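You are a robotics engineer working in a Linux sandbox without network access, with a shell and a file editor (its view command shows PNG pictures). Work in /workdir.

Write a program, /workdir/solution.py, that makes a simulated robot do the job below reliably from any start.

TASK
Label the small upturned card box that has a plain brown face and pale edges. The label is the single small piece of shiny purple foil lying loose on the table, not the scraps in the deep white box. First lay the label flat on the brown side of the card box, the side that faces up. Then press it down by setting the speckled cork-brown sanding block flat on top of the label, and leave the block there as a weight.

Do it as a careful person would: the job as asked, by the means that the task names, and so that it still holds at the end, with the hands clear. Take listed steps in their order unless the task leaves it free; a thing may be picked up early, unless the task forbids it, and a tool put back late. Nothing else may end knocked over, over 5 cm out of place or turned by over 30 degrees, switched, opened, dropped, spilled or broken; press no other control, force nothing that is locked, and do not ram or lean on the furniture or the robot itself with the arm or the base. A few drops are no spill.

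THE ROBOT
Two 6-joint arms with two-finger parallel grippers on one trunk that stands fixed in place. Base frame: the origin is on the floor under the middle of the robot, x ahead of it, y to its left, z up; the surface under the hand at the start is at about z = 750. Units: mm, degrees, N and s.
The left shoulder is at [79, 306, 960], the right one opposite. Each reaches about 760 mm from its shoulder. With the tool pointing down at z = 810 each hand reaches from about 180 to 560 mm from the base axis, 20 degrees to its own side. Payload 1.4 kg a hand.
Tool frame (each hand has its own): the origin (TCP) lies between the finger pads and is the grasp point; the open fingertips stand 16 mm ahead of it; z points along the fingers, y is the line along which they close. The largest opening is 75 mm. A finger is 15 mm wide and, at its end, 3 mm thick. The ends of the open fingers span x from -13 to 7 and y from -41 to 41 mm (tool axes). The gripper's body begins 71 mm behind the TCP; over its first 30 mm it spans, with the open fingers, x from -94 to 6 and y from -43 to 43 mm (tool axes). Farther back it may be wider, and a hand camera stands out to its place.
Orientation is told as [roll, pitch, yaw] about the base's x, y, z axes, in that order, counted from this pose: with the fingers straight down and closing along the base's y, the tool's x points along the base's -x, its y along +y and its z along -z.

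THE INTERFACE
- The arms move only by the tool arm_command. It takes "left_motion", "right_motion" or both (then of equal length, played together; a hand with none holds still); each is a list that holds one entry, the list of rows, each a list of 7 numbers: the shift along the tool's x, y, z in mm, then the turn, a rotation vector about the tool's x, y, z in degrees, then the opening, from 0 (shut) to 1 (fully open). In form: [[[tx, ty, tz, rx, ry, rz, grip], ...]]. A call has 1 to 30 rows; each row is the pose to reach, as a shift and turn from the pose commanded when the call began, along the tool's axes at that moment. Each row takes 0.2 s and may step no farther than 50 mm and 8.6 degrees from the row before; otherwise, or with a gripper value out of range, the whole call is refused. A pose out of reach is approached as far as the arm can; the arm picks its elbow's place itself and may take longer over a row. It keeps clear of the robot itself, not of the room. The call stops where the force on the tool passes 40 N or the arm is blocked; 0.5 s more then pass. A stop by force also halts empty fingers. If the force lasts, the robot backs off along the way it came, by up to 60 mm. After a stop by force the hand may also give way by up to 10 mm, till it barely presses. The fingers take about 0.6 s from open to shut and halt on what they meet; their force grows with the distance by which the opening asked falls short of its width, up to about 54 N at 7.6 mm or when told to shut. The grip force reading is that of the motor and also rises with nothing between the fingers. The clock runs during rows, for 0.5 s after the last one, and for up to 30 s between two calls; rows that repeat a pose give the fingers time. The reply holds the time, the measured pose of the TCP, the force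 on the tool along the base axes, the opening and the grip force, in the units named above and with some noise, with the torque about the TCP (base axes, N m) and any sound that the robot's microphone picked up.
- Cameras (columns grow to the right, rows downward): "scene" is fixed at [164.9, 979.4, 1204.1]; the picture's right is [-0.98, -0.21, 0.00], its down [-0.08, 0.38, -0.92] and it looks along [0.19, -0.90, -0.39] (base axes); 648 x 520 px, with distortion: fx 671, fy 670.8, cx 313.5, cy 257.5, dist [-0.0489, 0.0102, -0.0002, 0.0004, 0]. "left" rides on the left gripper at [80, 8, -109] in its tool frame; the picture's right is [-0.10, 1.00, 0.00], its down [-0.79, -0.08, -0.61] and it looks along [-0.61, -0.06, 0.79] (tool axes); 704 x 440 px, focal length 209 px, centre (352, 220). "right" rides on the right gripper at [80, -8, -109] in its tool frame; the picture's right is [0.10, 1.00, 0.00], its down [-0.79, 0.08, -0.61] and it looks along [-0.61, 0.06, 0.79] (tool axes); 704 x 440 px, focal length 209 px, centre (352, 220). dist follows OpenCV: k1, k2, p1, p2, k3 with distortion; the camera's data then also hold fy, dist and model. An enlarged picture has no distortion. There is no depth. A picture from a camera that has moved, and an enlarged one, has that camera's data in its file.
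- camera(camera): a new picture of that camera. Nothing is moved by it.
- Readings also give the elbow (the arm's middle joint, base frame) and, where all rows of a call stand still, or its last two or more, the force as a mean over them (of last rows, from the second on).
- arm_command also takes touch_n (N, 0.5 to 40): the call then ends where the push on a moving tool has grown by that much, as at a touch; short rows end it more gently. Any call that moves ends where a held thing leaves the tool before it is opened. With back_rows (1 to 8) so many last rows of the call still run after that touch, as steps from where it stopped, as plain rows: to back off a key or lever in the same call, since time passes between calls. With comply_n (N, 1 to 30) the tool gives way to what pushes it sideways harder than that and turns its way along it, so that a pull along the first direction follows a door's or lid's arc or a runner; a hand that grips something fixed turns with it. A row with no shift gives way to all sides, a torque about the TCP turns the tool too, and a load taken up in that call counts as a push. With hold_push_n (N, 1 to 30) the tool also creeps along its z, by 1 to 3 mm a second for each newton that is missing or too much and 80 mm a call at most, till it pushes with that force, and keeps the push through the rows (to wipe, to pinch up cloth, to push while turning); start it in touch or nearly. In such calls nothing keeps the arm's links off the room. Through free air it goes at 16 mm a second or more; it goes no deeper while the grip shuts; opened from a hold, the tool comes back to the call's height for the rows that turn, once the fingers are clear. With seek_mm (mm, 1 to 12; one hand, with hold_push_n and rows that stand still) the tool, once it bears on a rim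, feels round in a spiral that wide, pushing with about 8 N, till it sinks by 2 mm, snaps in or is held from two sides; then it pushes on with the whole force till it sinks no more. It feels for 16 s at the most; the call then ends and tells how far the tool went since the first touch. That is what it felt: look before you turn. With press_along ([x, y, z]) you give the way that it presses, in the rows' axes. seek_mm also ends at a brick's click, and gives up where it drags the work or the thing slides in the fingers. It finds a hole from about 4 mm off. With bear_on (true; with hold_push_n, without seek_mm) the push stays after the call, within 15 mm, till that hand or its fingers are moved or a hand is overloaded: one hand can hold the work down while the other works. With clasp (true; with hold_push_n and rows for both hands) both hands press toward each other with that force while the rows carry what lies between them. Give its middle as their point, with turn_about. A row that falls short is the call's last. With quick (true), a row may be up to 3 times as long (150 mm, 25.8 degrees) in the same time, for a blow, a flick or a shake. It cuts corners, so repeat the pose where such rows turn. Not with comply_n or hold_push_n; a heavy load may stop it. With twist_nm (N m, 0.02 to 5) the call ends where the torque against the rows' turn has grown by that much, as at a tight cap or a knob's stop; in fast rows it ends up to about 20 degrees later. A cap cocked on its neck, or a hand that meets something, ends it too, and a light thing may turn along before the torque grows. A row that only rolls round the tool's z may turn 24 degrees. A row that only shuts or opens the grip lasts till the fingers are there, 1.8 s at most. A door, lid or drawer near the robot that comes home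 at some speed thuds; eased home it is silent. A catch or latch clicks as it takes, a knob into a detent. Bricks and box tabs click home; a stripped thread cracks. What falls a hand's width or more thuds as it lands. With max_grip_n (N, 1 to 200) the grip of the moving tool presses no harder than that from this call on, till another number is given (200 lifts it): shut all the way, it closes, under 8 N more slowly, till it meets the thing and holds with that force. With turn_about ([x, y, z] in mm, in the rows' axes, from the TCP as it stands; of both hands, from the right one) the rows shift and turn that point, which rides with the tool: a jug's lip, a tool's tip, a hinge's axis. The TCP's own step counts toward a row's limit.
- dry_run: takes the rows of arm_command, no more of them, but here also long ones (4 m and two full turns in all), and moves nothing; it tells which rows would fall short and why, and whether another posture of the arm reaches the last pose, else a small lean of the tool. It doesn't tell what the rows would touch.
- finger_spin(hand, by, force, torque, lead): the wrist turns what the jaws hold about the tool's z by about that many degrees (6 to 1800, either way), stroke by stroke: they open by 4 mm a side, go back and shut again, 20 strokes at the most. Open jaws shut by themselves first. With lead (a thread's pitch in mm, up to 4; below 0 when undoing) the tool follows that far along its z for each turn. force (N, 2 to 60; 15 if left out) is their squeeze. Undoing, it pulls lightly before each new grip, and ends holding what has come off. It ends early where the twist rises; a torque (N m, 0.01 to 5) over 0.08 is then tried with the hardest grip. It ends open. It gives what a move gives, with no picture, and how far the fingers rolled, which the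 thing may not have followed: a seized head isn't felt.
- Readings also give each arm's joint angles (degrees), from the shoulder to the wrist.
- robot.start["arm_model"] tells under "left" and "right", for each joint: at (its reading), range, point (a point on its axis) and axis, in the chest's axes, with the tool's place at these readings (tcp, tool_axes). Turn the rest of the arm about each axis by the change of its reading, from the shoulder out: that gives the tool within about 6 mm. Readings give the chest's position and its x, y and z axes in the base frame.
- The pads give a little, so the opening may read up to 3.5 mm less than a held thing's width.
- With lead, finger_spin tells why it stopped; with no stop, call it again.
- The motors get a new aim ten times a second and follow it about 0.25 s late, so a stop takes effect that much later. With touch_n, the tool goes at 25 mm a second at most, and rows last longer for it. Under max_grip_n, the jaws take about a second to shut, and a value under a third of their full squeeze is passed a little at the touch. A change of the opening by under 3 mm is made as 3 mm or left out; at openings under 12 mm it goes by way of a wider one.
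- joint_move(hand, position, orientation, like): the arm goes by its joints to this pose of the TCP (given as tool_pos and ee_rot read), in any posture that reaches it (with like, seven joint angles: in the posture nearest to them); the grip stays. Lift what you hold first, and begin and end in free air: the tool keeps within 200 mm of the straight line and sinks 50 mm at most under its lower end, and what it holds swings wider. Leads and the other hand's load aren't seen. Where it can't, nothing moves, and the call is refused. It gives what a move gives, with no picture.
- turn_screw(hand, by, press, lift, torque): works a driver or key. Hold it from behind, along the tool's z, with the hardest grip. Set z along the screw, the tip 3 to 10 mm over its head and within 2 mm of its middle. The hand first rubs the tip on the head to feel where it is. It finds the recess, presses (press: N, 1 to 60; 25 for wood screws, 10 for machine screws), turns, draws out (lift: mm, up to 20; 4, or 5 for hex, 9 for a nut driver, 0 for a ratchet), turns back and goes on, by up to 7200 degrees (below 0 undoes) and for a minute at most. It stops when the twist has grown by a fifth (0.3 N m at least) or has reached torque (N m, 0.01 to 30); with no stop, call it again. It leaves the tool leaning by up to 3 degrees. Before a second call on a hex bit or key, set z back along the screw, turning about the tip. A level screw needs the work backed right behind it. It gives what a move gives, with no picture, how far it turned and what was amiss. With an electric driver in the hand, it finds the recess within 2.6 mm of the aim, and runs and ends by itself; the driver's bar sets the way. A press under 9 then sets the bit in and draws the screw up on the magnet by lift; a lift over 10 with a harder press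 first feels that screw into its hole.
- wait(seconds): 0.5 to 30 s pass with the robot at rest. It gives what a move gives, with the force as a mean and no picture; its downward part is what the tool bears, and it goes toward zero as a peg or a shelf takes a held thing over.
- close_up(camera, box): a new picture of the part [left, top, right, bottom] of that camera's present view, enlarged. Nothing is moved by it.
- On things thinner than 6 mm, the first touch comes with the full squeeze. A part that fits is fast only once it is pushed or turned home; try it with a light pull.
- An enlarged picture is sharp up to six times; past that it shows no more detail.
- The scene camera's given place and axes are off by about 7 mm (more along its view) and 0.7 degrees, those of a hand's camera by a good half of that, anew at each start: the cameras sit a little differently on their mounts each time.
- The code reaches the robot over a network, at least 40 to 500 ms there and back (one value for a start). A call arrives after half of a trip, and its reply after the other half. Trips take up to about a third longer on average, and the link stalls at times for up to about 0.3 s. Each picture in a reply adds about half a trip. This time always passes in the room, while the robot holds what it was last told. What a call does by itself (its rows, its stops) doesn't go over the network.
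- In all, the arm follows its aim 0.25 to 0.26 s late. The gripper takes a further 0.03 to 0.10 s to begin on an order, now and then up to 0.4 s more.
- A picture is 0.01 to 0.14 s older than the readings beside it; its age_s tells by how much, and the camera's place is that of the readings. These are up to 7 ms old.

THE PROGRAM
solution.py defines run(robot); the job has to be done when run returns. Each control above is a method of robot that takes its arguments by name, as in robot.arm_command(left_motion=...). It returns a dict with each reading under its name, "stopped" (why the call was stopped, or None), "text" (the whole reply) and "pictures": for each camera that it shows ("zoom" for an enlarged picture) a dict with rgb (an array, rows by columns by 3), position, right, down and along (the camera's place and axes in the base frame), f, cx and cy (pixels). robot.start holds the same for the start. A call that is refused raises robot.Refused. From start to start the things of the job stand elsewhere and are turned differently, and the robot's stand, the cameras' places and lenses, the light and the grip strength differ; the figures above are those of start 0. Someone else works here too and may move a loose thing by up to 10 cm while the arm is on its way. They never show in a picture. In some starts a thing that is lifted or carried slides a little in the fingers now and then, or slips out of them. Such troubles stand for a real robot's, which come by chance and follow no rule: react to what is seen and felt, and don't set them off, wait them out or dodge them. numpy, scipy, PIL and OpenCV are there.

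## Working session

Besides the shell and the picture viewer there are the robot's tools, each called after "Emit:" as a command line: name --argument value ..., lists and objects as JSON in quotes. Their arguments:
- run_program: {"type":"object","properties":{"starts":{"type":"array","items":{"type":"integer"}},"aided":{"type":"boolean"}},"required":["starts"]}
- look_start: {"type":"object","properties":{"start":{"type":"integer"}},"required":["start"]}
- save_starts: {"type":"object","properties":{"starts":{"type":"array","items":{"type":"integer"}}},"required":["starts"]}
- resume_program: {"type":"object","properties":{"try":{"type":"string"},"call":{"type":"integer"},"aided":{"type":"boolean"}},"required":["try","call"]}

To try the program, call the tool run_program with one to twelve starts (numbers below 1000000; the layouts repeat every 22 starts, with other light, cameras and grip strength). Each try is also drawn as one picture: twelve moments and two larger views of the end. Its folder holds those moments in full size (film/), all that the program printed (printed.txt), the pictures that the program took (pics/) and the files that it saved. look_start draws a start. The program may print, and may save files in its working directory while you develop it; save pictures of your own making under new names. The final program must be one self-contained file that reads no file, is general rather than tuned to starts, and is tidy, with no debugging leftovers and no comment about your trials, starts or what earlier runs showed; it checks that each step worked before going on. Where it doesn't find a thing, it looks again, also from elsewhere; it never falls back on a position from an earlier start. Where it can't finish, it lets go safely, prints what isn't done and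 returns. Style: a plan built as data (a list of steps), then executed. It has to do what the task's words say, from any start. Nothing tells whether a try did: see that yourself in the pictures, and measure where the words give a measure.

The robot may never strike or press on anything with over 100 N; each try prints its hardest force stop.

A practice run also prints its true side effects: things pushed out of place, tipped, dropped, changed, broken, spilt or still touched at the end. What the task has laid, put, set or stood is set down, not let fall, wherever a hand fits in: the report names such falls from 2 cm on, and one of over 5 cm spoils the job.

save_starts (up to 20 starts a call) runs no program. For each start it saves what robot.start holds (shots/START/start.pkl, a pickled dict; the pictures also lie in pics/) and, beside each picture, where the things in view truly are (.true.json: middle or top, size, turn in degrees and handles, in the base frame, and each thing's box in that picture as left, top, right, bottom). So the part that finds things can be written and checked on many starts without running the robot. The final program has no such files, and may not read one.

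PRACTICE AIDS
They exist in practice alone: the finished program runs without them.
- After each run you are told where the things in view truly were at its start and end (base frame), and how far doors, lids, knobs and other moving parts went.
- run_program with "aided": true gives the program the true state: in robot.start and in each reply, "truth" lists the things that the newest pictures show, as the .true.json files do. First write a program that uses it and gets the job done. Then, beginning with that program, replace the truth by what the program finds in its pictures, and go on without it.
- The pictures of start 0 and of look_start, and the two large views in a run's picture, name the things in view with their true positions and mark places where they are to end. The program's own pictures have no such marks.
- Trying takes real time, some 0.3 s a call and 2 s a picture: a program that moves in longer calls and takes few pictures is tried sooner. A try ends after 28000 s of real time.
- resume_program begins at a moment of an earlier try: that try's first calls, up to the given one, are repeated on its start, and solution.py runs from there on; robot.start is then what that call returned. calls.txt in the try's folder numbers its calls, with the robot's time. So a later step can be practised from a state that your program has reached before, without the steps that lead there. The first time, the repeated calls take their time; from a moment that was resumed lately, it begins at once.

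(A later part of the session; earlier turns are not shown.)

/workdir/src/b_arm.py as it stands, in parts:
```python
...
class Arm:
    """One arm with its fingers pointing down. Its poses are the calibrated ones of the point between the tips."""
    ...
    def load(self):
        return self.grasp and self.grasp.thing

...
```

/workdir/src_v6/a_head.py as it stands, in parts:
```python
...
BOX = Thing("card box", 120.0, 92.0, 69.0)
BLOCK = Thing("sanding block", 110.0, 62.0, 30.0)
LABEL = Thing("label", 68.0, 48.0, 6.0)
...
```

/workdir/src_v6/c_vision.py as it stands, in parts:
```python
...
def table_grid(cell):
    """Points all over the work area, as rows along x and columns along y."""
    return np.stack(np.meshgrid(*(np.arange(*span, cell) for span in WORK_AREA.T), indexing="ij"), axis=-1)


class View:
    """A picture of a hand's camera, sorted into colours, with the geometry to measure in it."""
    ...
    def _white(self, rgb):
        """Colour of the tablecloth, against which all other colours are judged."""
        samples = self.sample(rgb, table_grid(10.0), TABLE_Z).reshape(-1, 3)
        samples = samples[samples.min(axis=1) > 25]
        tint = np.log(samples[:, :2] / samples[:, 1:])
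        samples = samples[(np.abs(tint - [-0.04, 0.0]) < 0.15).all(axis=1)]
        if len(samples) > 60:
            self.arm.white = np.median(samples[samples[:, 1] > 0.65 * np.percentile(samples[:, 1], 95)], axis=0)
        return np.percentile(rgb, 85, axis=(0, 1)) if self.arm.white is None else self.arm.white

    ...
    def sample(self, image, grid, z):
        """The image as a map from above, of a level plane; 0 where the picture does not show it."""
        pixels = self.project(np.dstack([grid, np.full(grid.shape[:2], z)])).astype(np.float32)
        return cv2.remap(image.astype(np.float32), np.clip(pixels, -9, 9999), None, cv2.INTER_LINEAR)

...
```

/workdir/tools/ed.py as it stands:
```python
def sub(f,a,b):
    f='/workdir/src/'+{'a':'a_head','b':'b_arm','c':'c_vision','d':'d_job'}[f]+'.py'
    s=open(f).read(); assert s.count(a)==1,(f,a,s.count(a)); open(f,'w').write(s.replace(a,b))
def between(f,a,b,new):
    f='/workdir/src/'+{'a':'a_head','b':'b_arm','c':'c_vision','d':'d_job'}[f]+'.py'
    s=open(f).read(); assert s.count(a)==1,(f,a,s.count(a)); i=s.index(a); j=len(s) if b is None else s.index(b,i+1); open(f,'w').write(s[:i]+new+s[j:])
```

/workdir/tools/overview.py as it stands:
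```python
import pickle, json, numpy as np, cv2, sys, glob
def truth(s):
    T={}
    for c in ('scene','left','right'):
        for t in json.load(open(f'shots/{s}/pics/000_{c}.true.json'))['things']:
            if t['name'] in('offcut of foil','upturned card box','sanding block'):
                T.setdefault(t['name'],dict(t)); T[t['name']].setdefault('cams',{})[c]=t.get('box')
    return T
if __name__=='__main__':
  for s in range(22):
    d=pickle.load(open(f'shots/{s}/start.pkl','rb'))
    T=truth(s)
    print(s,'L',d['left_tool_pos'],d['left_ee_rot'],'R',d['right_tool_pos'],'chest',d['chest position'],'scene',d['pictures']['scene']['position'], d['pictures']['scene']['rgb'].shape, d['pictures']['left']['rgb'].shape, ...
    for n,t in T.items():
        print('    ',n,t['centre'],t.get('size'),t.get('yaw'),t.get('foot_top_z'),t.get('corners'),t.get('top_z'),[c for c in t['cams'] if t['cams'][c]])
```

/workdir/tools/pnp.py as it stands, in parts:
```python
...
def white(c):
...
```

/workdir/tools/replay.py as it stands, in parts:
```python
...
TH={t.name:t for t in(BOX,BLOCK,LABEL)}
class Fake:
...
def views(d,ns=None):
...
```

```bash
cd /workdir && sed -n 1,9p runs/054_start200/dev.txt | cut -c1-200; ls runs/054_start200/pics | grep png | head -20 | tr '\n' ' '; python3 - <<'E'
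import cv2,numpy as np,glob
d='runs/054_start200/pics/'
fs=sorted(glob.glob(d+'*_left.png'))[:3]+sorted(glob.glob(d+'*_right.png'))[:1]
T=[cv2.imread(f) for f in fs]
cv2.imwrite('view/a.png',np.vstack([np.hstack(T[:2]),np.hstack(T[2:4])]))
E
cat tools/vw.py; cat tools/replay.py
```

```text
  0   0.0 r LOOK  card[-5.3  3.2  1.3] sand[ 7.8 -2.1  0.8] labe[-0.8  0.3 -2.1] len69 o0.99 | b [-2.1 -1.9  5.2] sd [ 0.4  0.4  3.2] tw0.0 m [ 2.7  1.6 -2. ] 1 
  0   0.0 l LOOK  card[ 1.4 -0.2 -0.4] sand[  7.2 -27.3   0.6] labe[-1.7 -8.4  3.9] len69 o0.86 | b [ 0.1 -0.5  2.6] sd [ 0.5  0.8  4.6] tw0.0 m [ 0.  0.  0.] 0 
  0   0.0 ===== find the card box
  1   2.1 r move [269.8 -40.6 940. ] y0 p0 v36 err [-0.6 -0.7 -1.4] dy0.0 F [-3.5 -2.7 -1.5] w75.0 
  2   5.8 r move [ 260. -330.  940.] y0 p0 v36 err [-0.3 -0.2 -1.4] dy0.1 F [-2.3  0.7 -1.4] w75.0 
  3   8.5 l move [ 459.4  332.8  889. ] y4 p0 v36 err [-1.1  1.   0.8] dy-0.4 F [-5.6 -0.9 -1.3] w75.0 
  4   8.5 l LOOK   | b [ 0.1 -0.5  2.6] sd [ 0.5  0.8  4.6] tw0.0 m [ 0.  0.  0.] 0 
  5  12.6 l move [ 330.  230.  940.] y-14 p0 v36 err [-0.3  0.7  1.3] dy0.2 F [ 3.6 -0.6  0.5] w75.0 
  6  12.6 l LOOK  sand[ 14.2 -27.8  -0.3] labe[  4.2 -11.4  -0.2] len67 o0.94 | b [-0.2 -0.6  3.1] sd [ 0.6  0.9  4.7] tw0.0 m [-8.9 -0.1  3.8] 1 
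000_left.png 000_right.png 000_scene.png 005_left.png 008_left.png 010_left.png 013_left.png 015_left.png 018_left.png 023_right.png 025_right.png 030_left.png 033_left.png 036_left.png 039_left.png 041_left.png 044_left.png 046_left.png 050_left.png 053_left.png # vw.py run n1 n2 ... : montage of the hand pictures taken at these call numbers
import sys,pickle,cv2,numpy as np
def load(d): return pickle.load(open(d+'/dev.pkl','rb'))
if __name__=='__main__':
    ims=[];D=None
    for a in sys.argv[1:]:
        if not a.isdigit(): D=load(a);name=a[5:];continue
        for v in D['views']:
            if v['n']==int(a):
                im=np.ascontiguousarray(v['pic']['rgb'][...,::-1]); cv2.putText(im,f"{name} {a} {v['side']}",(5,18),0,0.55,(0,255,255),1,cv2.LINE_AA); ims.append(im)
    if len(ims)%2: ims.append(ims[0]*0)
    cv2.imwrite('/workdir/view/a.png',np.vstack([np.hstack(ims[i:i+2]) for i in range(0,len(ims),2)]))
import sys,pickle,copy,time
exec(''.join(open(f'/workdir/src/{n}.py').read() for n in('a_head','b_arm','c_vision','d_job')))
np.set_printoptions(precision=1,suppress=True,linewidth=200,sign=' ')
TH={t.name:t for t in(BOX,BLOCK,LABEL)}
class Fake:
    def __init__(s,start): s.start=start
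def views(d,ns=None):
    D=pickle.load(open(d+'/dev.pkl','rb')); A={h:Arm(Fake(D['start']),h) for h in('left','right')}
    for v in D['views']:
        if ns and v['n'] not in ns: continue
        a=A[v['side']]; a.joints=v['joints']; a.width=v['width']; a.pitch=v['pitch']; a.white=v['white']
        a.grasp=v['load'] and (BY_SIDES if v['load']==BLOCK.name else BY_MIDDLE)._replace(hold=Hold(*v['hold'])); a.calibration.__dict__.update(copy.deepcopy(v['cal'])); a.calibration.sightings={}
        view=View(a,v['pic']); view.rec=v; view.places={TH[k]:Place(*p) for k,p in v['places'].items()}
        view.truth={TH[k]:t for k,t in v['truth'].items()}
        yield view
def tplace(th,t):
    if th is LABEL:
        c=np.array(t['own_corners']); return Place(np.array(t['centre'][:2]),bearing((c[2]-c[1]+c[3]-c[0])[:2]),t['centre'][2]-4)
    return Place(np.array(t['centre'][:2]),t['yaw']+(90 if th is BOX else 0),t['foot_top_z'][0])
```

View /workdir/view/a.png

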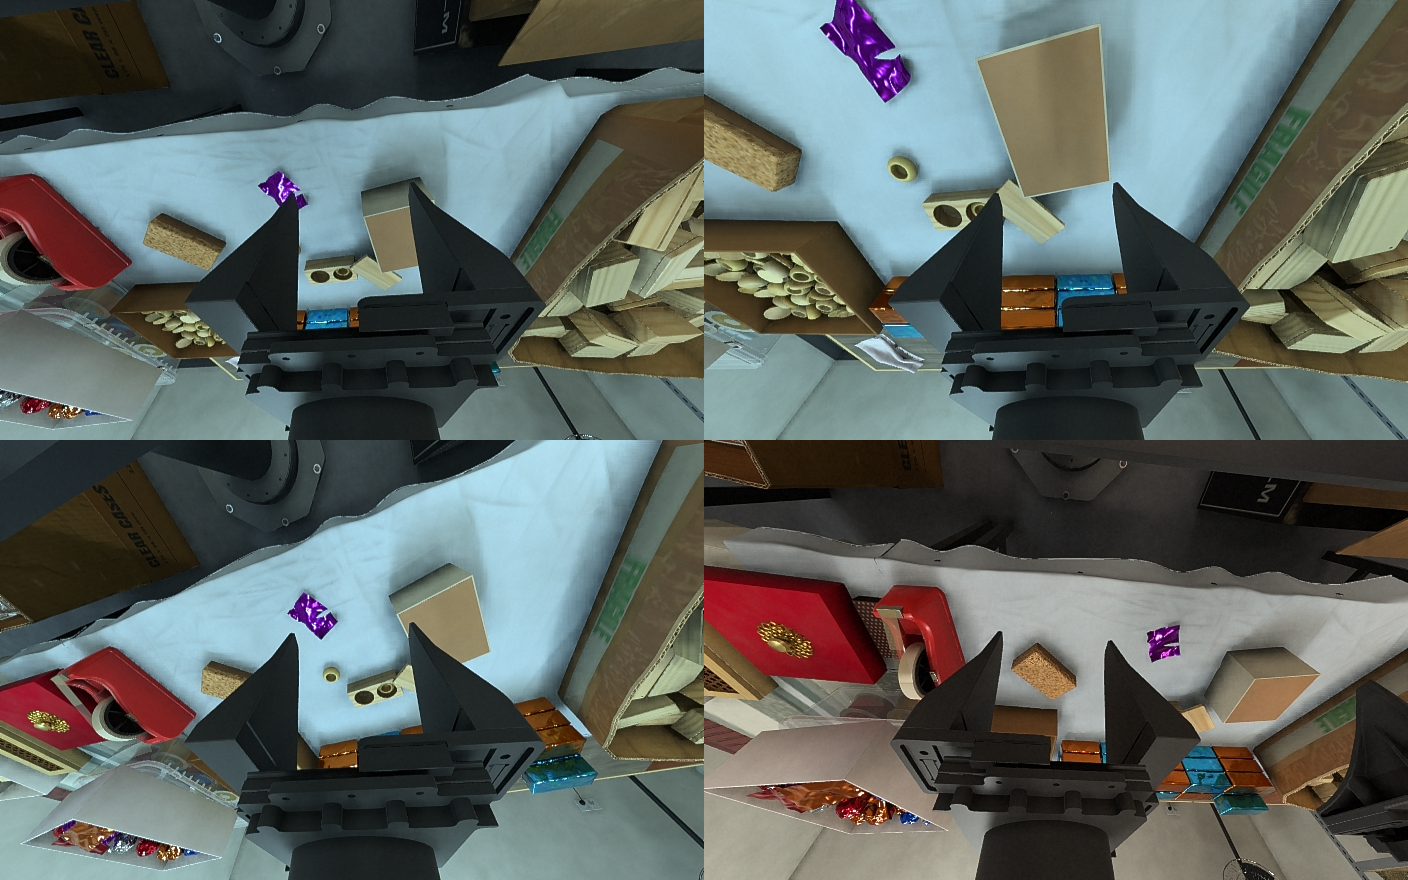

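Emit:
save_starts --starts '[300,301,302,303,304,305,306,307,308,309,310,311,312,313,314,315,316,317,318,319]'

```text
shots/300: start.pkl, pics/000_scene.true.json, pics/000_right.true.json, pics/000_left.true.json
shots/301: start.pkl, pics/000_scene.true.json, pics/000_right.true.json, pics/000_left.true.json
shots/302: start.pkl, pics/000_scene.true.json, pics/000_right.true.json, pics/000_left.true.json
shots/303: start.pkl, pics/000_scene.true.json, pics/000_right.true.json, pics/000_left.true.json
shots/304: start.pkl, pics/000_scene.true.json, pics/000_right.true.json, pics/000_left.true.json
shots/305: start.pkl, pics/000_scene.true.json, pics/000_right.true.json, pics/000_left.true.json
shots/306: start.pkl, pics/000_scene.true.json, pics/000_right.true.json, pics/000_left.true.json
shots/307: start.pkl, pics/000_scene.true.json, pics/000_right.true.json, pics/000_left.true.json
shots/308: start.pkl, pics/000_scene.true.json, pics/000_right.true.json, pics/000_left.true.json
shots/309: start.pkl, pics/000_scene.true.json, pics/000_right.true.json, pics/000_left.true.json
shots/310: start.pkl, pics/000_scene.true.json, pics/000_right.true.json, pics/000_left.true.json
shots/311: start.pkl, pics/000_scene.true.json, pics/000_right.true.json, pics/000_left.true.json
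shots/312: start.pkl, pics/000_scene.true.json, pics/000_right.true.json, pics/000_left.true.json
shots/313: start.pkl, pics/000_scene.true.json, pics/000_right.true.json, pics/000_left.true.json
shots/314: start.pkl, pics/000_scene.true.json, pics/000_right.true.json, pics/000_left.true.json
shots/315: start.pkl, pics/000_scene.true.json, pics/000_right.true.json, pics/000_left.true.json
shots/316: start.pkl, pics/000_scene.true.json, pics/000_right.true.json, pics/000_left.true.json
shots/317: start.pkl, pics/000_scene.true.json, pics/000_right.true.json, pics/000_left.true.json
shots/318: start.pkl, pics/000_scene.true.json, pics/000_right.true.json, pics/000_left.true.json
shots/319: start.pkl, pics/000_scene.true.json, pics/000_right.true.json, pics/000_left.true.json
```

```bash
cd /workdir && ls shots | wc -l; ls shots | tr '\n' ' '; ls tools
```

```text
42
0 1 10 11 12 13 14 15 16 17 18 19 2 20 21 3 300 301 302 303 304 305 306 307 308 309 310 311 312 313 314 315 316 317 318 319 4 5 6 7 8 9 ba.py
ba2.py
base.py
blockfit.py
build.sh
creep.py
dev.py
dev_corner.py
dev_v4.py
e1.py
e2.py
e3.py
e4.py
e5.py
ed.py
errs.py
falsepos.py
foil.py
free.py
held.py
kin.py
kin_inc.py
lags.py
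lastlabel.py
maps.py
mont.py
mover.py
offline.py
opens.py
overview.py
pin.py
pin.sh
pinch.py
pinches.py
pnp.py
proj.py
reach.py
replay.py
rolls.py
s2.sh
s3.sh
seq.py
sheet.py
spk.py
stiff.py
strokes.py
sum.sh
tipcal.py
tips.py
top.py
v.py
vw.py
ways.py
x1.py
x2.py
x20.py
x21.py
x22.py
x3.py
x4.py
x5.py
x6.py
x7.py
xh.py
```

Emit:
save_starts --starts '[320,321,322,323,324,325,326,327,328,329,330,331,332,333,334,335,336,337,338,339]'

```text
shots/320: start.pkl, pics/000_scene.true.json, pics/000_right.true.json, pics/000_left.true.json
shots/321: start.pkl, pics/000_scene.true.json, pics/000_right.true.json, pics/000_left.true.json
shots/322: start.pkl, pics/000_scene.true.json, pics/000_right.true.json, pics/000_left.true.json
shots/323: start.pkl, pics/000_scene.true.json, pics/000_right.true.json, pics/000_left.true.json
shots/324: start.pkl, pics/000_scene.true.json, pics/000_right.true.json, pics/000_left.true.json
shots/325: start.pkl, pics/000_scene.true.json, pics/000_right.true.json, pics/000_left.true.json
shots/326: start.pkl, pics/000_scene.true.json, pics/000_right.true.json, pics/000_left.true.json
shots/327: start.pkl, pics/000_scene.true.json, pics/000_right.true.json, pics/000_left.true.json
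shots/328: start.pkl, pics/000_scene.true.json, pics/000_right.true.json, pics/000_left.true.json
shots/329: start.pkl, pics/000_scene.true.json, pics/000_right.true.json, pics/000_left.true.json
shots/330: start.pkl, pics/000_scene.true.json, pics/000_right.true.json, pics/000_left.true.json
shots/331: start.pkl, pics/000_scene.true.json, pics/000_right.true.json, pics/000_left.true.json
shots/332: start.pkl, pics/000_scene.true.json, pics/000_right.true.json, pics/000_left.true.json
shots/333: start.pkl, pics/000_scene.true.json, pics/000_right.true.json, pics/000_left.true.json
shots/334: start.pkl, pics/000_scene.true.json, pics/000_right.true.json, pics/000_left.true.json
shots/335: start.pkl, pics/000_scene.true.json, pics/000_right.true.json, pics/000_left.true.json
shots/336: start.pkl, pics/000_scene.true.json, pics/000_right.true.json, pics/000_left.true.json
shots/337: start.pkl, pics/000_scene.true.json, pics/000_right.true.json, pics/000_left.true.json
shots/338: start.pkl, pics/000_scene.true.json, pics/000_right.true.json, pics/000_left.true.json
shots/339: start.pkl, pics/000_scene.true.json, pics/000_right.true.json, pics/000_left.true.json
```

Emit:
save_starts --starts '[340,341,342,343,344,345,346,347,348,349,350,351,352,353,354,355,356,357,358,359]'

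```text
shots/340: start.pkl, pics/000_scene.true.json, pics/000_right.true.json, pics/000_left.true.json
shots/341: start.pkl, pics/000_scene.true.json, pics/000_right.true.json, pics/000_left.true.json
shots/342: start.pkl, pics/000_scene.true.json, pics/000_right.true.json, pics/000_left.true.json
shots/343: start.pkl, pics/000_scene.true.json, pics/000_right.true.json, pics/000_left.true.json
shots/344: start.pkl, pics/000_scene.true.json, pics/000_right.true.json, pics/000_left.true.json
shots/345: start.pkl, pics/000_scene.true.json, pics/000_right.true.json, pics/000_left.true.json
shots/346: start.pkl, pics/000_scene.true.json, pics/000_right.true.json, pics/000_left.true.json
shots/347: start.pkl, pics/000_scene.true.json, pics/000_right.true.json, pics/000_left.true.json
shots/348: start.pkl, pics/000_scene.true.json, pics/000_right.true.json, pics/000_left.true.json
shots/349: start.pkl, pics/000_scene.true.json, pics/000_right.true.json, pics/000_left.true.json
shots/350: start.pkl, pics/000_scene.true.json, pics/000_right.true.json, pics/000_left.true.json
shots/351: start.pkl, pics/000_scene.true.json, pics/000_right.true.json, pics/000_left.true.json
shots/352: start.pkl, pics/000_scene.true.json, pics/000_right.true.json, pics/000_left.true.json
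shots/353: start.pkl, pics/000_scene.true.json, pics/000_right.true.json, pics/000_left.true.json
shots/354: start.pkl, pics/000_scene.true.json, pics/000_right.true.json, pics/000_left.true.json
shots/355: start.pkl, pics/000_scene.true.json, pics/000_right.true.json, pics/000_left.true.json
shots/356: start.pkl, pics/000_scene.true.json, pics/000_right.true.json, pics/000_left.true.json
shots/357: start.pkl, pics/000_scene.true.json, pics/000_right.true.json, pics/000_left.true.json
shots/358: start.pkl, pics/000_scene.true.json, pics/000_right.true.json, pics/000_left.true.json
shots/359: start.pkl, pics/000_scene.true.json, pics/000_right.true.json, pics/000_left.true.json
```

Emit:
save_starts --starts '[360,361,362,363,364,365,366,367,368,369,370,371,372,373,374,375,376,377,378,379]'

```text
shots/360: start.pkl, pics/000_scene.true.json, pics/000_right.true.json, pics/000_left.true.json
shots/361: start.pkl, pics/000_scene.true.json, pics/000_right.true.json, pics/000_left.true.json
shots/362: start.pkl, pics/000_scene.true.json, pics/000_right.true.json, pics/000_left.true.json
shots/363: start.pkl, pics/000_scene.true.json, pics/000_right.true.json, pics/000_left.true.json
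shots/364: start.pkl, pics/000_scene.true.json, pics/000_right.true.json, pics/000_left.true.json
shots/365: start.pkl, pics/000_scene.true.json, pics/000_right.true.json, pics/000_left.true.json
shots/366: start.pkl, pics/000_scene.true.json, pics/000_right.true.json, pics/000_left.true.json
shots/367: start.pkl, pics/000_scene.true.json, pics/000_right.true.json, pics/000_left.true.json
shots/368: start.pkl, pics/000_scene.true.json, pics/000_right.true.json, pics/000_left.true.json
shots/369: start.pkl, pics/000_scene.true.json, pics/000_right.true.json, pics/000_left.true.json
shots/370: start.pkl, pics/000_scene.true.json, pics/000_right.true.json, pics/000_left.true.json
shots/371: start.pkl, pics/000_scene.true.json, pics/000_right.true.json, pics/000_left.true.json
shots/372: start.pkl, pics/000_scene.true.json, pics/000_right.true.json, pics/000_left.true.json
shots/373: start.pkl, pics/000_scene.true.json, pics/000_right.true.json, pics/000_left.true.json
shots/374: start.pkl, pics/000_scene.true.json, pics/000_right.true.json, pics/000_left.true.json
shots/375: start.pkl, pics/000_scene.true.json, pics/000_right.true.json, pics/000_left.true.json
shots/376: start.pkl, pics/000_scene.true.json, pics/000_right.true.json, pics/000_left.true.json
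shots/377: start.pkl, pics/000_scene.true.json, pics/000_right.true.json, pics/000_left.true.json
shots/378: start.pkl, pics/000_scene.true.json, pics/000_right.true.json, pics/000_left.true.json
shots/379: start.pkl, pics/000_scene.true.json, pics/000_right.true.json, pics/000_left.true.json
```

Emit:
save_starts --starts '[380,381,382,383,384,385,386,387,388,389,390,391,392,393,394,395,396,397,398,399]'

```text
shots/380: start.pkl, pics/000_scene.true.json, pics/000_right.true.json, pics/000_left.true.json
shots/381: start.pkl, pics/000_scene.true.json, pics/000_right.true.json, pics/000_left.true.json
shots/382: start.pkl, pics/000_scene.true.json, pics/000_right.true.json, pics/000_left.true.json
shots/383: start.pkl, pics/000_scene.true.json, pics/000_right.true.json, pics/000_left.true.json
shots/384: start.pkl, pics/000_scene.true.json, pics/000_right.true.json, pics/000_left.true.json
shots/385: start.pkl, pics/000_scene.true.json, pics/000_right.true.json, pics/000_left.true.json
shots/386: start.pkl, pics/000_scene.true.json, pics/000_right.true.json, pics/000_left.true.json
shots/387: start.pkl, pics/000_scene.true.json, pics/000_right.true.json, pics/000_left.true.json
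shots/388: start.pkl, pics/000_scene.true.json, pics/000_right.true.json, pics/000_left.true.json
shots/389: start.pkl, pics/000_scene.true.json, pics/000_right.true.json, pics/000_left.true.json
shots/390: start.pkl, pics/000_scene.true.json, pics/000_right.true.json, pics/000_left.true.json
shots/391: start.pkl, pics/000_scene.true.json, pics/000_right.true.json, pics/000_left.true.json
shots/392: start.pkl, pics/000_scene.true.json, pics/000_right.true.json, pics/000_left.true.json
shots/393: start.pkl, pics/000_scene.true.json, pics/000_right.true.json, pics/000_left.true.json
shots/394: start.pkl, pics/000_scene.true.json, pics/000_right.true.json, pics/000_left.true.json
shots/395: start.pkl, pics/000_scene.true.json, pics/000_right.true.json, pics/000_left.true.json
shots/396: start.pkl, pics/000_scene.true.json, pics/000_right.true.json, pics/000_left.true.json
shots/397: start.pkl, pics/000_scene.true.json, pics/000_right.true.json, pics/000_left.true.json
shots/398: start.pkl, pics/000_scene.true.json, pics/000_right.true.json, pics/000_left.true.json
shots/399: start.pkl, pics/000_scene.true.json, pics/000_right.true.json, pics/000_left.true.json
```

```bash
cd /workdir && cat tools/offline.py tools/falsepos.py; nproc
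```

```text
import sys,pickle,time,glob,json
sys.path.insert(0,'tools')
exec(''.join(open(f'src/{n}.py').read() for n in('a_head','b_arm','c_vision')))
from overview import truth
np.set_printoptions(precision=1,suppress=True,linewidth=200,sign=' ')
class Fake:
    def __init__(s,start): s.start=start
def err(pl,t,off=0):
    if pl is None: return '        none        '
    d=pl.xy-t['centre'][:2]
    return '%6.1f %6.1f %6.1f'%(*d,wrap(pl.yaw-t.get('yaw',28)-off,180))
if __name__=='__main__':
  starts=[int(a) for a in sys.argv[1:]] or range(22); M=[]
  for s in starts:
    d=pickle.load(open(f'shots/{s}/start.pkl','rb')); T=truth(s)
    for h in('left','right'):
        t=time.time(); A=Arm(Fake(d),h); v=View(A,d['pictures'][h]); c=A.calibration
        b=find_solid(v,BOX); k=find_solid(v,BLOCK); l=find_label(v,TABLE_Z)
        M+=c.mount_shifts
        print('%3d'%s,h[0],'box',err(b,T['upturned card box'],90),'| blk',err(k,T['sanding block']),'| lab',err(l and l.place,T['offcut of foil']),('%3d %3d %d'%(l.length,l.width,l.whole) if l else ' '*9),'bias',c.bias,'m',c.mount_shifts[0] if c.mount_shifts else None,'%.1fs'%(time.time()-t))
  print(np.mean(M,0),np.std(M,0),len(M))
import sys,glob; sys.path.insert(0,'/workdir/tools')
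from replay import *
from multiprocessing import Pool
def one(d):
    R=[];n=0
    for k,v in enumerate(views(d)):
        if k%3 and v.rec['n']: continue
        if v.arm.load is not None: v.hide(v.arm.load,held_place(v.arm.place,v.arm.hold))
        n+=1
        for th in (BOX,BLOCK):
            t=v.truth.get(th)
            if not t or v.arm.load is th or abs(t['foot_top_z'][0]-750)>2: continue
            b=v.arm.calibration.bias.copy(); p=find_solid(v,th,None)
            if p and (distance(p.xy,t['centre'][:2])>35 or abs(v.arm.calibration.bias-b)[2]>6): R.append((d[-11:],v.rec['n'],th.name,np.round(p.xy).tolist(),t['centre'],(v.arm.calibration.bias-b).round(1).tolist()))
    return n,R
if __name__=='__main__':
    ds=[d for g in sys.argv[1:] for d in sorted(glob.glob(g)) if glob.glob(d+'/dev.pkl')]
    O=Pool(2).map(one,ds); print(sum(o[0] for o in O))
    for o in O:
        for r in o[1]: print(*r)
2
```

```bash
cd /workdir && cat > tools/casts.py <<'E'
exec(open('/workdir/tools/replay.py').read())
import glob,json
def truth(s):
    T={}
    for f in glob.glob(f'/workdir/shots/{s}/**/*.true.json',recursive=True):
        d=json.load(open(f)); d=d if isinstance(d,list) else d.get('things',d)
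        for t in d:
            k={'offcut of foil':LABEL,'upturned card box':BOX,'sanding block':BLOCK}.get(t['name'])
            if k and t['centre'][2]<900: T[k]=t
    return T
def starts():
    for s in sorted(int(p.split('/')[-1]) for p in glob.glob('/workdir/shots/*')):
        yield s,pickle.load(open(f'/workdir/shots/{s}/start.pkl','rb')),truth(s)
    for d in sorted(glob.glob('/workdir/runs/054*')):
        D=pickle.load(open(d+'/dev.pkl','rb')); yield int(d.split('start')[-1]),D['start'],{TH[k]:t for k,t in D['views'][0]['truth'].items()}
if __name__=='__main__':
    R=[]
    for s,st,T in starts():
        if LABEL not in T: continue
        for h in('left','right'):
            a=Arm(Fake(st),h); v=View(a,st['pictures'][h]); rgb=cv2.GaussianBlur(st['pictures'][h]['rgb'].astype(np.float32),(0,0),0.8)+2
            g=table_grid(4.0); d=np.linalg.norm(g-T[LABEL]['centre'][:2],axis=-1); S=v.sample(rgb,g,750)[(d>50)&(d<90)]; S=S[S.min(1)>5]
            if len(S)<200: continue
            w=np.median(S[S[:,2]>np.percentile(S[:,2],60)],axis=0)
            R.append([s,h=='left',*w,*np.log(w[:2]/w[1:]),*(np.log(a.white/w) if a.white is not None else [9,9,9])])
    R=np.array(R); np.set_printoptions(precision=2)
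    print(len(R)); 
    for k,n in((3,'green'),(5,'r/g'),(6,'g/b')): print(n,np.percentile(R[:,k],[0,1,5,25,50,75,95,99,100]),R[:,k].std().round(3))
    print(np.corrcoef(R[:,5],R[:,6])[0,1])
    e=R[:,7:]; bad=(np.abs(e[:,0]-e[:,1])>0.03)|(np.abs(e[:,2]-e[:,1])>0.03)|(np.abs(e[:,1])>0.25); print(R[bad])
E
python3 tools/casts.py
```

```text
268
green [ 143.76  158.71  166.12  181.68  193.86  205.72  227.18  240.41  256.87] 18.471
r/g [-0.24 -0.12 -0.1  -0.07 -0.04 -0.03  0.    0.03  0.06] 0.034
g/b [-0.11 -0.08 -0.07 -0.04 -0.01  0.01  0.03  0.06  0.07] 0.032
0.7776258539022866
[[200.     1.   141.85 181.08 196.07  -0.24  -0.08  -0.3   -0.38  -0.48]]
```

```bash
cd /workdir && PYTHONPATH=tools python3 - <<'E'
from ed import *
sub('c','''        samples = samples[samples.min(axis=1) > 25]
        tint = np.log(samples[:, :2] / samples[:, 1:])
        samples = samples[(np.abs(tint - [-0.04, 0.0]) < 0.15).all(axis=1)]
        if len(samples) > 60:
            self.arm.white = np.median(samples[samples[:, 1] > 0.65 * np.percentile(samples[:, 1], 95)], axis=0)
''','''        samples = samples[samples.min(axis=1) > np.maximum(25, 0.5 * samples.max(axis=1))]
        if len(samples) > 60:  # of what is not gaudy, the cloth has the most blue
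            tint = np.log(samples[:, :2] / samples[:, 1:])
            cast = np.median(tint[samples[:, 2] >= np.percentile(samples[:, 2], 80)], axis=0)
            off = np.abs(tint - cast).max(axis=1)
            samples = samples[off <= max(0.12, off.min())]
            self.arm.white = np.median(samples[samples[:, 1] > 0.65 * np.percentile(samples[:, 1], 95)], axis=0)
''')
E
python3 tools/casts.py | tail -3; cat > /tmp/wh.py <<'E'
exec(open('/workdir/tools/replay.py').read())
import glob
from multiprocessing import Pool
def one(d):
    R=[];prev={}
    for v in views(d):
        s=v.arm.side
        if s in prev and v.rec['white'] is not None: R.append((d[-12:],prev[s][0],*np.log(prev[s][1]/v.rec['white'])))
        prev[s]=(v.rec['n'],v.arm.white.copy())
    return R
ds=[d for d in sorted(glob.glob('/workdir/runs/05[234]*')) if 'start200' not in d]
R=sum(Pool(2).map(one,ds),[]); E=np.array([r[2:] for r in R]); print(len(E)); np.set_printoptions(precision=3)
print(np.percentile(E,[0,1,50,99,100],axis=0)); print(np.percentile(E[:,0]-E[:,2],[0,1,50,99,100]))
E
python3 /tmp/wh.py; sed -n 50,75p runs/054_start200/dev.txt | cut -c1-170
```

```text
g/b [-0.11 -0.08 -0.07 -0.04 -0.01  0.01  0.03  0.06  0.07] 0.032
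0.7776479351650976
[]
623
[[-0.006 -0.002 -0.004]
 [-0.002 -0.001 -0.   ]
 [ 0.     0.     0.001]
 [ 0.004  0.007  0.009]
 [ 0.007  0.018  0.023]]
[-0.025 -0.008 -0.001  0.001  0.003]
 45  93.8 l move [ 375.8  140.1  864. ] y-65 p0 v22 err [ 0.1  0.8 -1.3] dy-0.2 F [ 1.  -0.1 -1.5] w27.9 
 46  95.5 l grip 75.0 w 75.0 F -1.4 [ 375.9  140.3  864. ] foil[366, 166, 761] L57/33 W49/49 y-10 z[9, 0, 7, 8] o0.71 sand[450.0, -41.0, 765.0] y-135.0 ft[750.0, 780.0]
 46  95.5 ===== pick up the label
 47  99.1 l move [ 397.2  127.9  864. ] y-27 p0 v36 err [-2.3 -0.   0.1] dy-0.2 F [-4.4  1.8  0.4] w75.0 
 48  99.1 l LOOK  labe[ 11.  -16.3  -1.2] len69 o0.71 | b [-0.9 -8.4 15.6] sd [ 0.6  0.8  5.2] tw-1.5 m [-8.9 -0.1  3.7] 10 
 49 105.6 l move [ 377.   149.7  864. ] y-101 p0 v36 err [-0.2  1.3  0.6] dy-0.1 F [ 4.2 -2.   0.1] w75.0 
 50 108.1 l move [ 377.   149.7  771. ] y-101 p0 v22 err [-0.7 -0.8  0.3] dy-0.2 F [-1.3  0.2  1.3] w75.0 
 51 108.1 l LOOK  labe[ -5.1 -18.6 -74.2] len71 o0.98 | b [-0.9 -8.4 15.6] sd [ 0.6  0.8  5.2] tw-1.5 m [-8.9 -0.1  3.7] 11 
 51 108.1 ####!!!!! pick up the label Setback('the label has gone from under the hand') foil[366, 166, 761] L57/33 W49/49 y-10 z[9, 0, 7, 8] o0.71
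 52 111.5 l move [ 375.5  146.6  864. ] y-101 p0 v22 err [ 0.4  3.4 -1. ] dy0.2 F [ 0.1 -0.1 -1.9] w75.0 
 52 111.5 ===== pick up the label
 53 116.9 l move [ 383.2  136.   864. ] y-27 p0 v36 err [-1.5 -0.2 -0.7] dy-0.1 F [-4.9  1.7 -0.3] w75.0 
 54 116.9 l LOOK  labe[ 12.3 -17.2  -2.1] len71 o0.72 | b [-0.9 -8.4 15.6] sd [ 0.6  0.8  5.2] tw-1.5 m [-8.9 -0.1  3.7] 12 
 55 123.1 l move [ 378.3  148.8  864. ] y-102 p0 v36 err [ 0.1 -0.3 -0.5] dy-0.1 F [ 3.1 -1.5 -0.3] w75.0 
 56 125.5 l move [ 378.3  148.8  771. ] y-102 p0 v22 err [-1.5  1.1  0.3] dy-0.2 F [-0.9  0.7  2.1] w75.0 
 57 125.5 l LOOK  labe[ -3.5 -16.9 -70.4] len73 o0.98 | b [-0.9 -8.4 15.6] sd [ 0.6  0.8  5.2] tw-1.5 m [-8.9 -0.1  3.7] 13 
 57 125.5 ####!!!!! pick up the label Setback('the label has gone from under the hand') foil[366, 166, 761] L57/33 W49/49 y-10 z[9, 0, 7, 8] o0.71
 58 129.0 l move [ 375.6  147.6  864. ] y-102 p0 v22 err [-1.2  1.5 -0.4] dy0.1 F [ 0.2  0.3 -2.5] w75.0 
 58 129.0 ===== pick up the label
 59 134.6 l move [ 384.9  137.9  864. ] y-26 p0 v36 err [-1.7  0.1 -0.1] dy0.1 F [-4.8  2.  -0.7] w75.0 
 60 134.6 l LOOK  labe[ 11.9 -17.5  -2.3] len72 o0.72 | b [-0.9 -8.4 15.6] sd [ 0.6  0.8  5.2] tw-1.5 m [-8.9 -0.1  3.7] 14 
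 61 140.7 l move [ 377.9  148.5  864. ] y-102 p0 v36 err [-1.4  0.5 -0.6] dy-0.1 F [ 3.3 -1.  -1.2] w75.0 
 62 143.2 l move [ 377.9  148.5  771. ] y-102 p0 v22 err [-1.6  0.5  0.4] dy-0.1 F [ 0.   0.2  2.4] w75.0 
 63 143.2 l LOOK  labe[ -4.6 -17.2 -74.1] len70 o0.98 | b [-0.9 -8.4 15.6] sd [ 0.6  0.8  5.2] tw-1.5 m [-8.9 -0.   3.7] 15 
 63 143.2 ####!!!!! pick up the label Setback('the label has gone from under the hand') foil[366, 166, 761] L57/33 W49/49 y-10 z[9, 0, 7, 8] o0.71
 64 146.7 l move [ 375.3  146.9  864. ] y-102 p0 v22 err [ 0.3  3.  -0.7] dy-0.2 F [ 2.1 -1.8 -2. ] w75.0 
```

```bash
cd /workdir && for d in runs/05[0-4]*; do awk -v d=${d#runs/} '/DOWN c.*push5/ && !a {a=1; t=$2; s=$0} /SHUT/ && a==1 {a=2; sub(/.*DOWN /,"",s); u=$0; sub(/.*SHUT /,"",u); sub(/foil\[[^]]*\]/,"",u); printf "%s %s | %.1fs %s", d, s, $2-t, u} /#### END/ && a==2 {match($0,/ o[01]\.[0-9]+/); printf " ->%s\n", substr($0,RSTART,RLENGTH)}' $d/dev.txt; done | sed -E 's/push5 //; s/_start/ /; s/ +/ /g'
```

```text
050 66 c3 [ 0.4 8.5] h5 out1 roll0.2 F8 p0 rel-3 | 7.5s w1.0 L56/59 W43/42 y35 z[0, 15, 8, 10] o0.98 -> o1.00
050 67 c3 [-4.5 15.3] h4 out1 roll0.2 F6 p0 rel30 | 2.3s w0.9 L55/65 W48/37 y34 z[18, 21, 11, 0] o0.99 -> o1.00
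050 70 c3 [ 2.1 16. ] h6 out1 roll0.2 F6 p0 rel28 | 7.1s w1.0 L56/67 W48/42 y34 z[6, 2, 0, 9] o1.00 -> o1.00
050 71 c3 [ 4.2 -1.2] h5 out1 roll0.2 F6 p0 rel31 | 2.2s w1.0 L55/69 W48/42 y30 z[9, 4, 1, 0] o1.00 -> o1.00
050 73 c1 [ 1.8 2.7] h5 out-1 roll-1.4 F8 p0 rel10 | 2.3s w1.0 L68/58 W40/46 y37 z[9, 0, 2, 12] o1.00 -> o1.00
050 76 c3 [-0.7 6.4] h3 out1 roll0.2 F9 p0 rel-4 | 2.2s w1.4 L58/67 W49/42 y30 z[1, 6, 0, 1] o1.00 -> o1.00
050 78 c1 [ 3.5 4.9] h5 out-1 roll-1.4 F6 p0 rel35 | 2.7s w1.1 L64/52 W42/48 y28 z[0, 0, 17, 18] o0.98 -> o1.00
050 79 c3 [ 0.9 7.4] h5 out1 roll0.2 F6 p0 rel25 | 7.0s w1.7 L56/69 W49/43 y32 z[3, 1, 0, 8] o1.00 -> o1.00
051 67 c3 [-2.5 13.2] h5 out1 roll0.2 F5 p0 rel30 | 2.6s w1.1 L57/67 W47/42 y32 z[11, 4, 6, 0] o1.00 -> o1.00
051 68 c3 [-2.2 12.7] h4 out1 roll0.2 F5 p0 rel2 | 6.9s w1.7 L56/68 W48/44 y33 z[4, 1, 0, 9] o1.00 -> o1.00
051 69 c3 [-8.5 13.4] h5 out1 roll0.2 F6 p0 rel3 | 2.4s w0.9 L58/69 W48/39 y32 z[0, 10, 8, 1] o1.00 -> o1.00
051 72 c1 [ 2.5 -0.5] h5 out-1 roll-1.4 F4 p0 rel26 | 3.2s w1.2 L66/57 W43/47 y32 z[1, 0, 7, 12] o1.00 -> o1.00
051 74 c3 [-2.7 9.9] h8 out1 roll0.2 F7 p0 rel-12 | 2.3s w1.0 L51/67 W43/37 y6 z[2, 23, 7, 0] o0.83 -> o1.00
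051 75 c1 [ 3.4 1.7] h5 out-1 roll-1.4 F9 p0 rel11 | 7.1s w1.2 L66/55 W43/48 y32 z[2, 0, 13, 11] o1.00 -> o1.00
052 74 c1 [ 21.3 24.9] h8 out-1 roll-0.6 F5 p0 rel-50 | 3.5s w0.0 L66/65 W48/48 y27 z[0, 4, 4, 9] o1.00 -> o0.97
052 77 c3 [-0.4 9.3] h6 out1 roll0.2 F6 p0 rel16 | 2.5s w1.4 L50/61 W48/39 y20 z[0, 6, 13, 13] o0.90 -> o1.00
052 80 c1 [ 4.5 5.1] h0 out-1 roll-1.4 F8 p0 rel14 | 2.5s w1.2 L62/54 W40/48 y25 z[5, 0, 18, 25] o0.97 -> o1.00
052 81 c3 [ 0.1 12.7] h6 out1 roll0.2 F7 p0 rel6 | 7.1s w1.3 L31/44 W28/37 y7 z[35, 11, 12, 0] o0.72 -> o0.96
052 83 c3 [ 0.1 20.7] h6 out1 roll0.2 F6 p0 rel30 | 7.1s w1.1 L56/68 W48/44 y36 z[0, 10, 5, 11] o1.00 -> o1.00
052 84 c3 [ 3.1 7.6] h5 out1 roll0.2 F6 p0 rel-4 | 3.1s w1.3 L58/68 W48/42 y34 z[0, 1, 0, 9] o1.00 -> o1.00
052 86 c3 [-0.7 4.8] h5 out1 roll0.2 F10 p0 rel-24 | 7.7s w1.1 L50/60 W49/41 y31 z[0, 4, 7, 11] o0.92 -> o1.00
052 87 c3 [-1.7 13.7] h6 out1 roll0.2 F5 p0 rel4 | 7.6s w0.9 L58/68 W48/41 y32 z[2, 0, 1, 8] o1.00 -> o1.00
053 74 c1 [ 21.8 24.9] h9 out-1 roll-0.6 F6 p0 rel-50 | 2.9s w0.0 L66/66 W48/47 y28 z[0, 5, 5, 9] o1.00 -> o1.00
053 80 c1 [ 4.2 4.8] h5 out-1 roll-1.4 F8 p0 rel13 | 2.7s w1.2 L62/51 W43/48 y28 z[0, 12, 22, 22] o0.96 -> o1.00
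053 81 c3 [ 0.3 11.1] h6 out1 roll0.2 F7 p0 rel5 | 7.1s w1.0 L56/65 W48/43 y31 z[12, 17, 0, 14] o0.99 -> o1.00
053 82 c3 [-0.6 2.5] h5 out1 roll0.2 F5 p0 rel16 | 2.1s w1.0 L57/69 W48/43 y32 z[7, 1, 0, 11] o1.00 -> o1.00
053 85 c3 [ 3.2 5.2] h4 out1 roll0.2 F6 p0 rel2 | 3.1s w1.2 L58/65 W48/39 y36 z[0, 9, 11, 10] o1.00 -> o1.00
053 88 c3 [ 2.2 6.5] h5 out1 roll0.2 F8 p0 rel-5 | 7.2s w2.4 L52/66 W49/39 y26 z[0, 4, 7, 0] o0.96 -> o1.00
054 201 c3 [-5.9 14.6] h5 out1 roll0.2 F6 p0 rel6 | 7.0s w1.7 L56/66 W48/40 y36 z[3, 3, 0, 4] o1.00 -> o1.00
054 202 c3 [ 3.9 15. ] h4 out1 roll0.2 F5 p0 rel27 | 2.4s w1.1 L55/68 W49/42 y31 z[10, 8, 0, 7] o1.00 -> o1.00
054 203 c3 [ 3.3 -0.7] h6 out1 roll0.2 F8 p0 rel33 | 2.7s w1.1 L52/66 W49/39 y26 z[3, 0, 6, 9] o0.94 -> o1.00
054 204 c1 [-1.7 0.8] h5 out-1 roll-1.4 F6 p0 rel27 | 2.5s w1.1 L65/55 W42/49 y30 z[3, 0, 15, 19] o1.00 -> o1.00
054 205 c1 [ 3.5 3.2] h5 out-1 roll-1.4 F7 p0 rel8 | 2.5s w1.1 L64/53 W41/41 y27 z[2, 0, 1, 14] o0.88 -> o1.00
054 206 c1 [ 21.4 18.7] h4 out-1 roll-0.6 F8 p0 rel-47 | 7.0s w1.7 L49/41 W49/33 y29 z[0, 2, 15, 14] o0.69 -> o1.00
054 207 c1 [ 1.7 0.1] h4 out-1 roll-1.4 F9 p0 rel9 | 7.2s w1.6 L67/56 W41/47 y28 z[7, 0, 9, 17] o1.00 -> o1.00
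054 208 c3 [ 1.2 5.5] h4 out1 roll0.2 F8 p0 rel-4 | 6.6s w1.6 L17/41 W28/38 y-2 z[6, 38, 9, 0] o0.47 -> o0.81
054 209 c3 [-0.8 9.7] h5 out1 roll0.2 F5 p0 rel15 | 1.8s w1.1 L50/52 W47/42 y27 z[28, 40, 0, 0] o0.85 -> o0.96
054 210 c1 [ 5.9 5. ] h5 out-1 roll-1.4 F8 p0 rel36 | 7.2s w1.6 L58/46 W41/49 y23 z[5, 0, 29, 35] o0.89 -> o1.00
054 211 c3 [-0.4 8.9] h5 out1 roll0.2 F9 p0 rel28 | 7.1s w1.1 L59/69 W49/41 y37 z[5, 1, 5, 0] o1.00 -> o1.00
```

```bash
cd /workdir && grep -n "DOWN c.*push5" runs/054_start208/dev.txt runs/052_start81/dev.txt runs/054_start209/dev.txt runs/054_start210/dev.txt | cut -c1-70; sed -n 10,18p runs/054_start208/calls.txt | cut -c1-200; mkdir -p exp; cat > exp/grip.py <<'E'
import numpy as np
def show(o,tag):
    for t in o['truth']:
        if t['name']=='offcut of foil' and t['centre'][2]<900:
            c=np.array(t['own_corners']); d=lambda a,b:np.linalg.norm((c[a]-c[b])[:2])
            print(tag,'t%.1f w%.1f f%.0f'%(o['t'],o['left_grip_width'],o['left_grasp_force']),[int(x) for x in t['centre']],'L%.0f/%.0f W%.0f/%.0f'%(d(0,3),d(1,2),d(0,1),d(2,3)),[int(z-750) for z in c[:,2]],t['lies_open'])
def run(robot):
    for rows in STEPS:
        o=robot.arm_command(left_motion=[[[0,0,0,0,0,0,w/75] for w in rows]],**KW); show(o,rows[-1])
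E
(cat exp/grip.py; echo "STEPS=[[20.8,15.6,10.4,5.2,0,0]]; KW={}") > solution.py
```

```text
runs/054_start208/dev.txt:17: 12  20.7 #### DOWN c3 [ 1.2  5.5] h4 out
runs/052_start81/dev.txt:19: 14  25.0 #### DOWN c3 [  0.1  12.7] h6 ou
runs/054_start209/dev.txt:23: 18  28.8 #### DOWN c3 [-0.8  9.7] h5 out
runs/054_start209/dev.txt:84: 65 114.5 #### DOWN c2 [ 4.6  5.5] h0 out
runs/054_start210/dev.txt:17: 12  25.1 #### DOWN c1 [ 5.9  5. ] h5 out
10 17.1 s arm_command
11 18.7 s arm_command
12 20.7 s arm_command
13 27.3 s arm_command
14 29.3 s arm_command
15 32.4 s arm_command
16 32.5 s camera
17 36.1 s arm_command
18 36.1 s camera
```

Emit:
resume_program --try "054_start208" --call 12 --aided true

```text
start 208: the program ran to its end; ended at 27 s after 1 calls; force stops 0; side effects: foil piece is still touched; picture: runs/060_start208/film.png
truly, at the start (base frame, mm): offcut of foil middle [325.0, 205.0, 754.0], its own corners [[283.0, 211.0, 761.0], [306.0, 169.0, 754.0], [367.0, 200.0, 756.0], [342.0, 241.0, 760.0]], 100% lying open; upturned card box middle [387.0, 345.0, 784.0], turned -107.0 degrees; sanding block middle [343.0, 82.0, 765.0], turned 80.0 degrees; wooden box middle [319.0, 630.0, 846.0], turned 159.0 degrees; swivel lid middle [323.0, 646.0, 851.0], turned to -0.0 degrees (shut 0.0, open 135.0); free end of the tape middle [283.0, -178.0, 828.0], slid to 0.0 (shut 0.0, open 45.0); swivel lid middle [256.0, 662.0, 810.0], turned to -0.0 degrees (shut 0.0, open 135.0); swivel lid middle [498.0, 343.0, 780.0], turned to 128.7 degrees (shut 0.0, open 135.0); wooden box middle [257.0, 678.0, 809.0], turned 169.0 degrees; wooden box middle [360.0, 677.0, 823.0], turned -70.0 degrees; wooden pot middle [440.0, 188.0, 758.0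], turned -50.0 degrees; tape roll middle [367.0, -176.0, 808.0], turned to 0.0 degrees (shut 0.0, open 360.0); swivel lid middle [447.0, 656.0, 866.0], turned to -0.0 degrees (shut 0.0, open 135.0); wooden box middle [447.0, 656.0, 849.0], turned -157.0 degrees; swivel lid middle [258.0, 696.0, 809.0], turned to 0.0 degrees (shut 0.0, open 135.0); red tape dispenser middle [355.0, -176.0, 798.0], turned -89.0 degrees
truly, at the end (base frame, mm): offcut of foil middle [335.0, 223.0, 765.0], its own corners [[323.0, 243.0, 757.0], [332.0, 216.0, 789.0], [373.0, 221.0, 760.0], [338.0, 236.0, 751.0]], 47% lying open; upturned card box middle [387.0, 345.0, 784.0], turned -107.0 degrees; sanding block middle [343.0, 82.0, 765.0], turned 80.0 degrees; wooden pot middle [440.0, 188.0, 758.0], turned -50.0 degrees; wooden box middle [500.0, 255.0, 763.0], turned -86.0 degrees; wooden pot middle [498.0, 278.0, 761.0], turned -80.0 degrees; red gift box lid middle [336.0, -366.0, 783.0], turned -93.0 degrees; swivel lid middle [498.0, 343.0, 780.0], turned to 128.7 degrees (shut 0.0, open 135.0); free end of the tape middle [283.0, -178.0, 828.0], slid to 0.0 (shut 0.0, open 45.0); small patterned box middle [332.0, -247.0, 758.0], turned -92.0 degrees; tape roll middle [367.0, -176.0, 808.0], turned to 0.0 degrees (shut 0.0, open 360.0); ball of spoilt foil middle [499.0, -256.0, 910.0], turned 98.0 degrees; red tape dispenser middle [355.0, -176.0, 798.0], turned -89.0 degrees; lattice lid middle [365.0, -568.0, 784.0], turned to -0.0 degrees (shut 0.0, open 100.0); wooden pot lid middle [557.0, 12.0, 782.0], turned -108.0 degrees; lattice incense box middle [365.0, -568.0, 765.0], turned -5.0 degrees
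truly, parts that move: swivel lid turns from 0 (shut) to 135 (open) degrees: -0 at the start, -0 to -0 on the way, -0 at the end; free end of the tape slides from 0 (shut) to 45 (open) mm: 0 at the start, 0 to 0 on the way, 0 at the end; swivel lid turns from 0 (shut) to 135 (open) degrees: -0 at the start, -0 to -0 on the way, -0 at the end; swivel lid turns from 0 (shut) to 135 (open) degrees: 128.7 at the start, 128.7 to 128.7 on the way, 128.7 at the end; tape roll turns from 0 (shut) to 360 (open) degrees: 0 at the start, 0 to 0 on the way, 0 at the end; swivel lid turns from 0 (shut) to 135 (open) degrees: -0 at the start, -0 to -0 on the way, -0 at the end; swivel lid turns from 0 (shut) to 135 (open) degrees: 0 at the start, 0 to 0 on the way, 0 at the end; swivel lid turns from 0 (shut) to 135 (open) degrees: 128.7 at the start, 128.7 to 128.7 on the way, 128.7 at the end
0 t27.3 w1.6 f19 [335, 223, 765] L17/41 W28/38 [7, 39, 10, 1] 0.47
```

```bash
cd /workdir && (cat exp/grip.py; echo "STEPS=[[20.8],[15.6],[10.4],[5.2],[0],[0]]; KW={}") > solution.py
```

```text
(no output)
```

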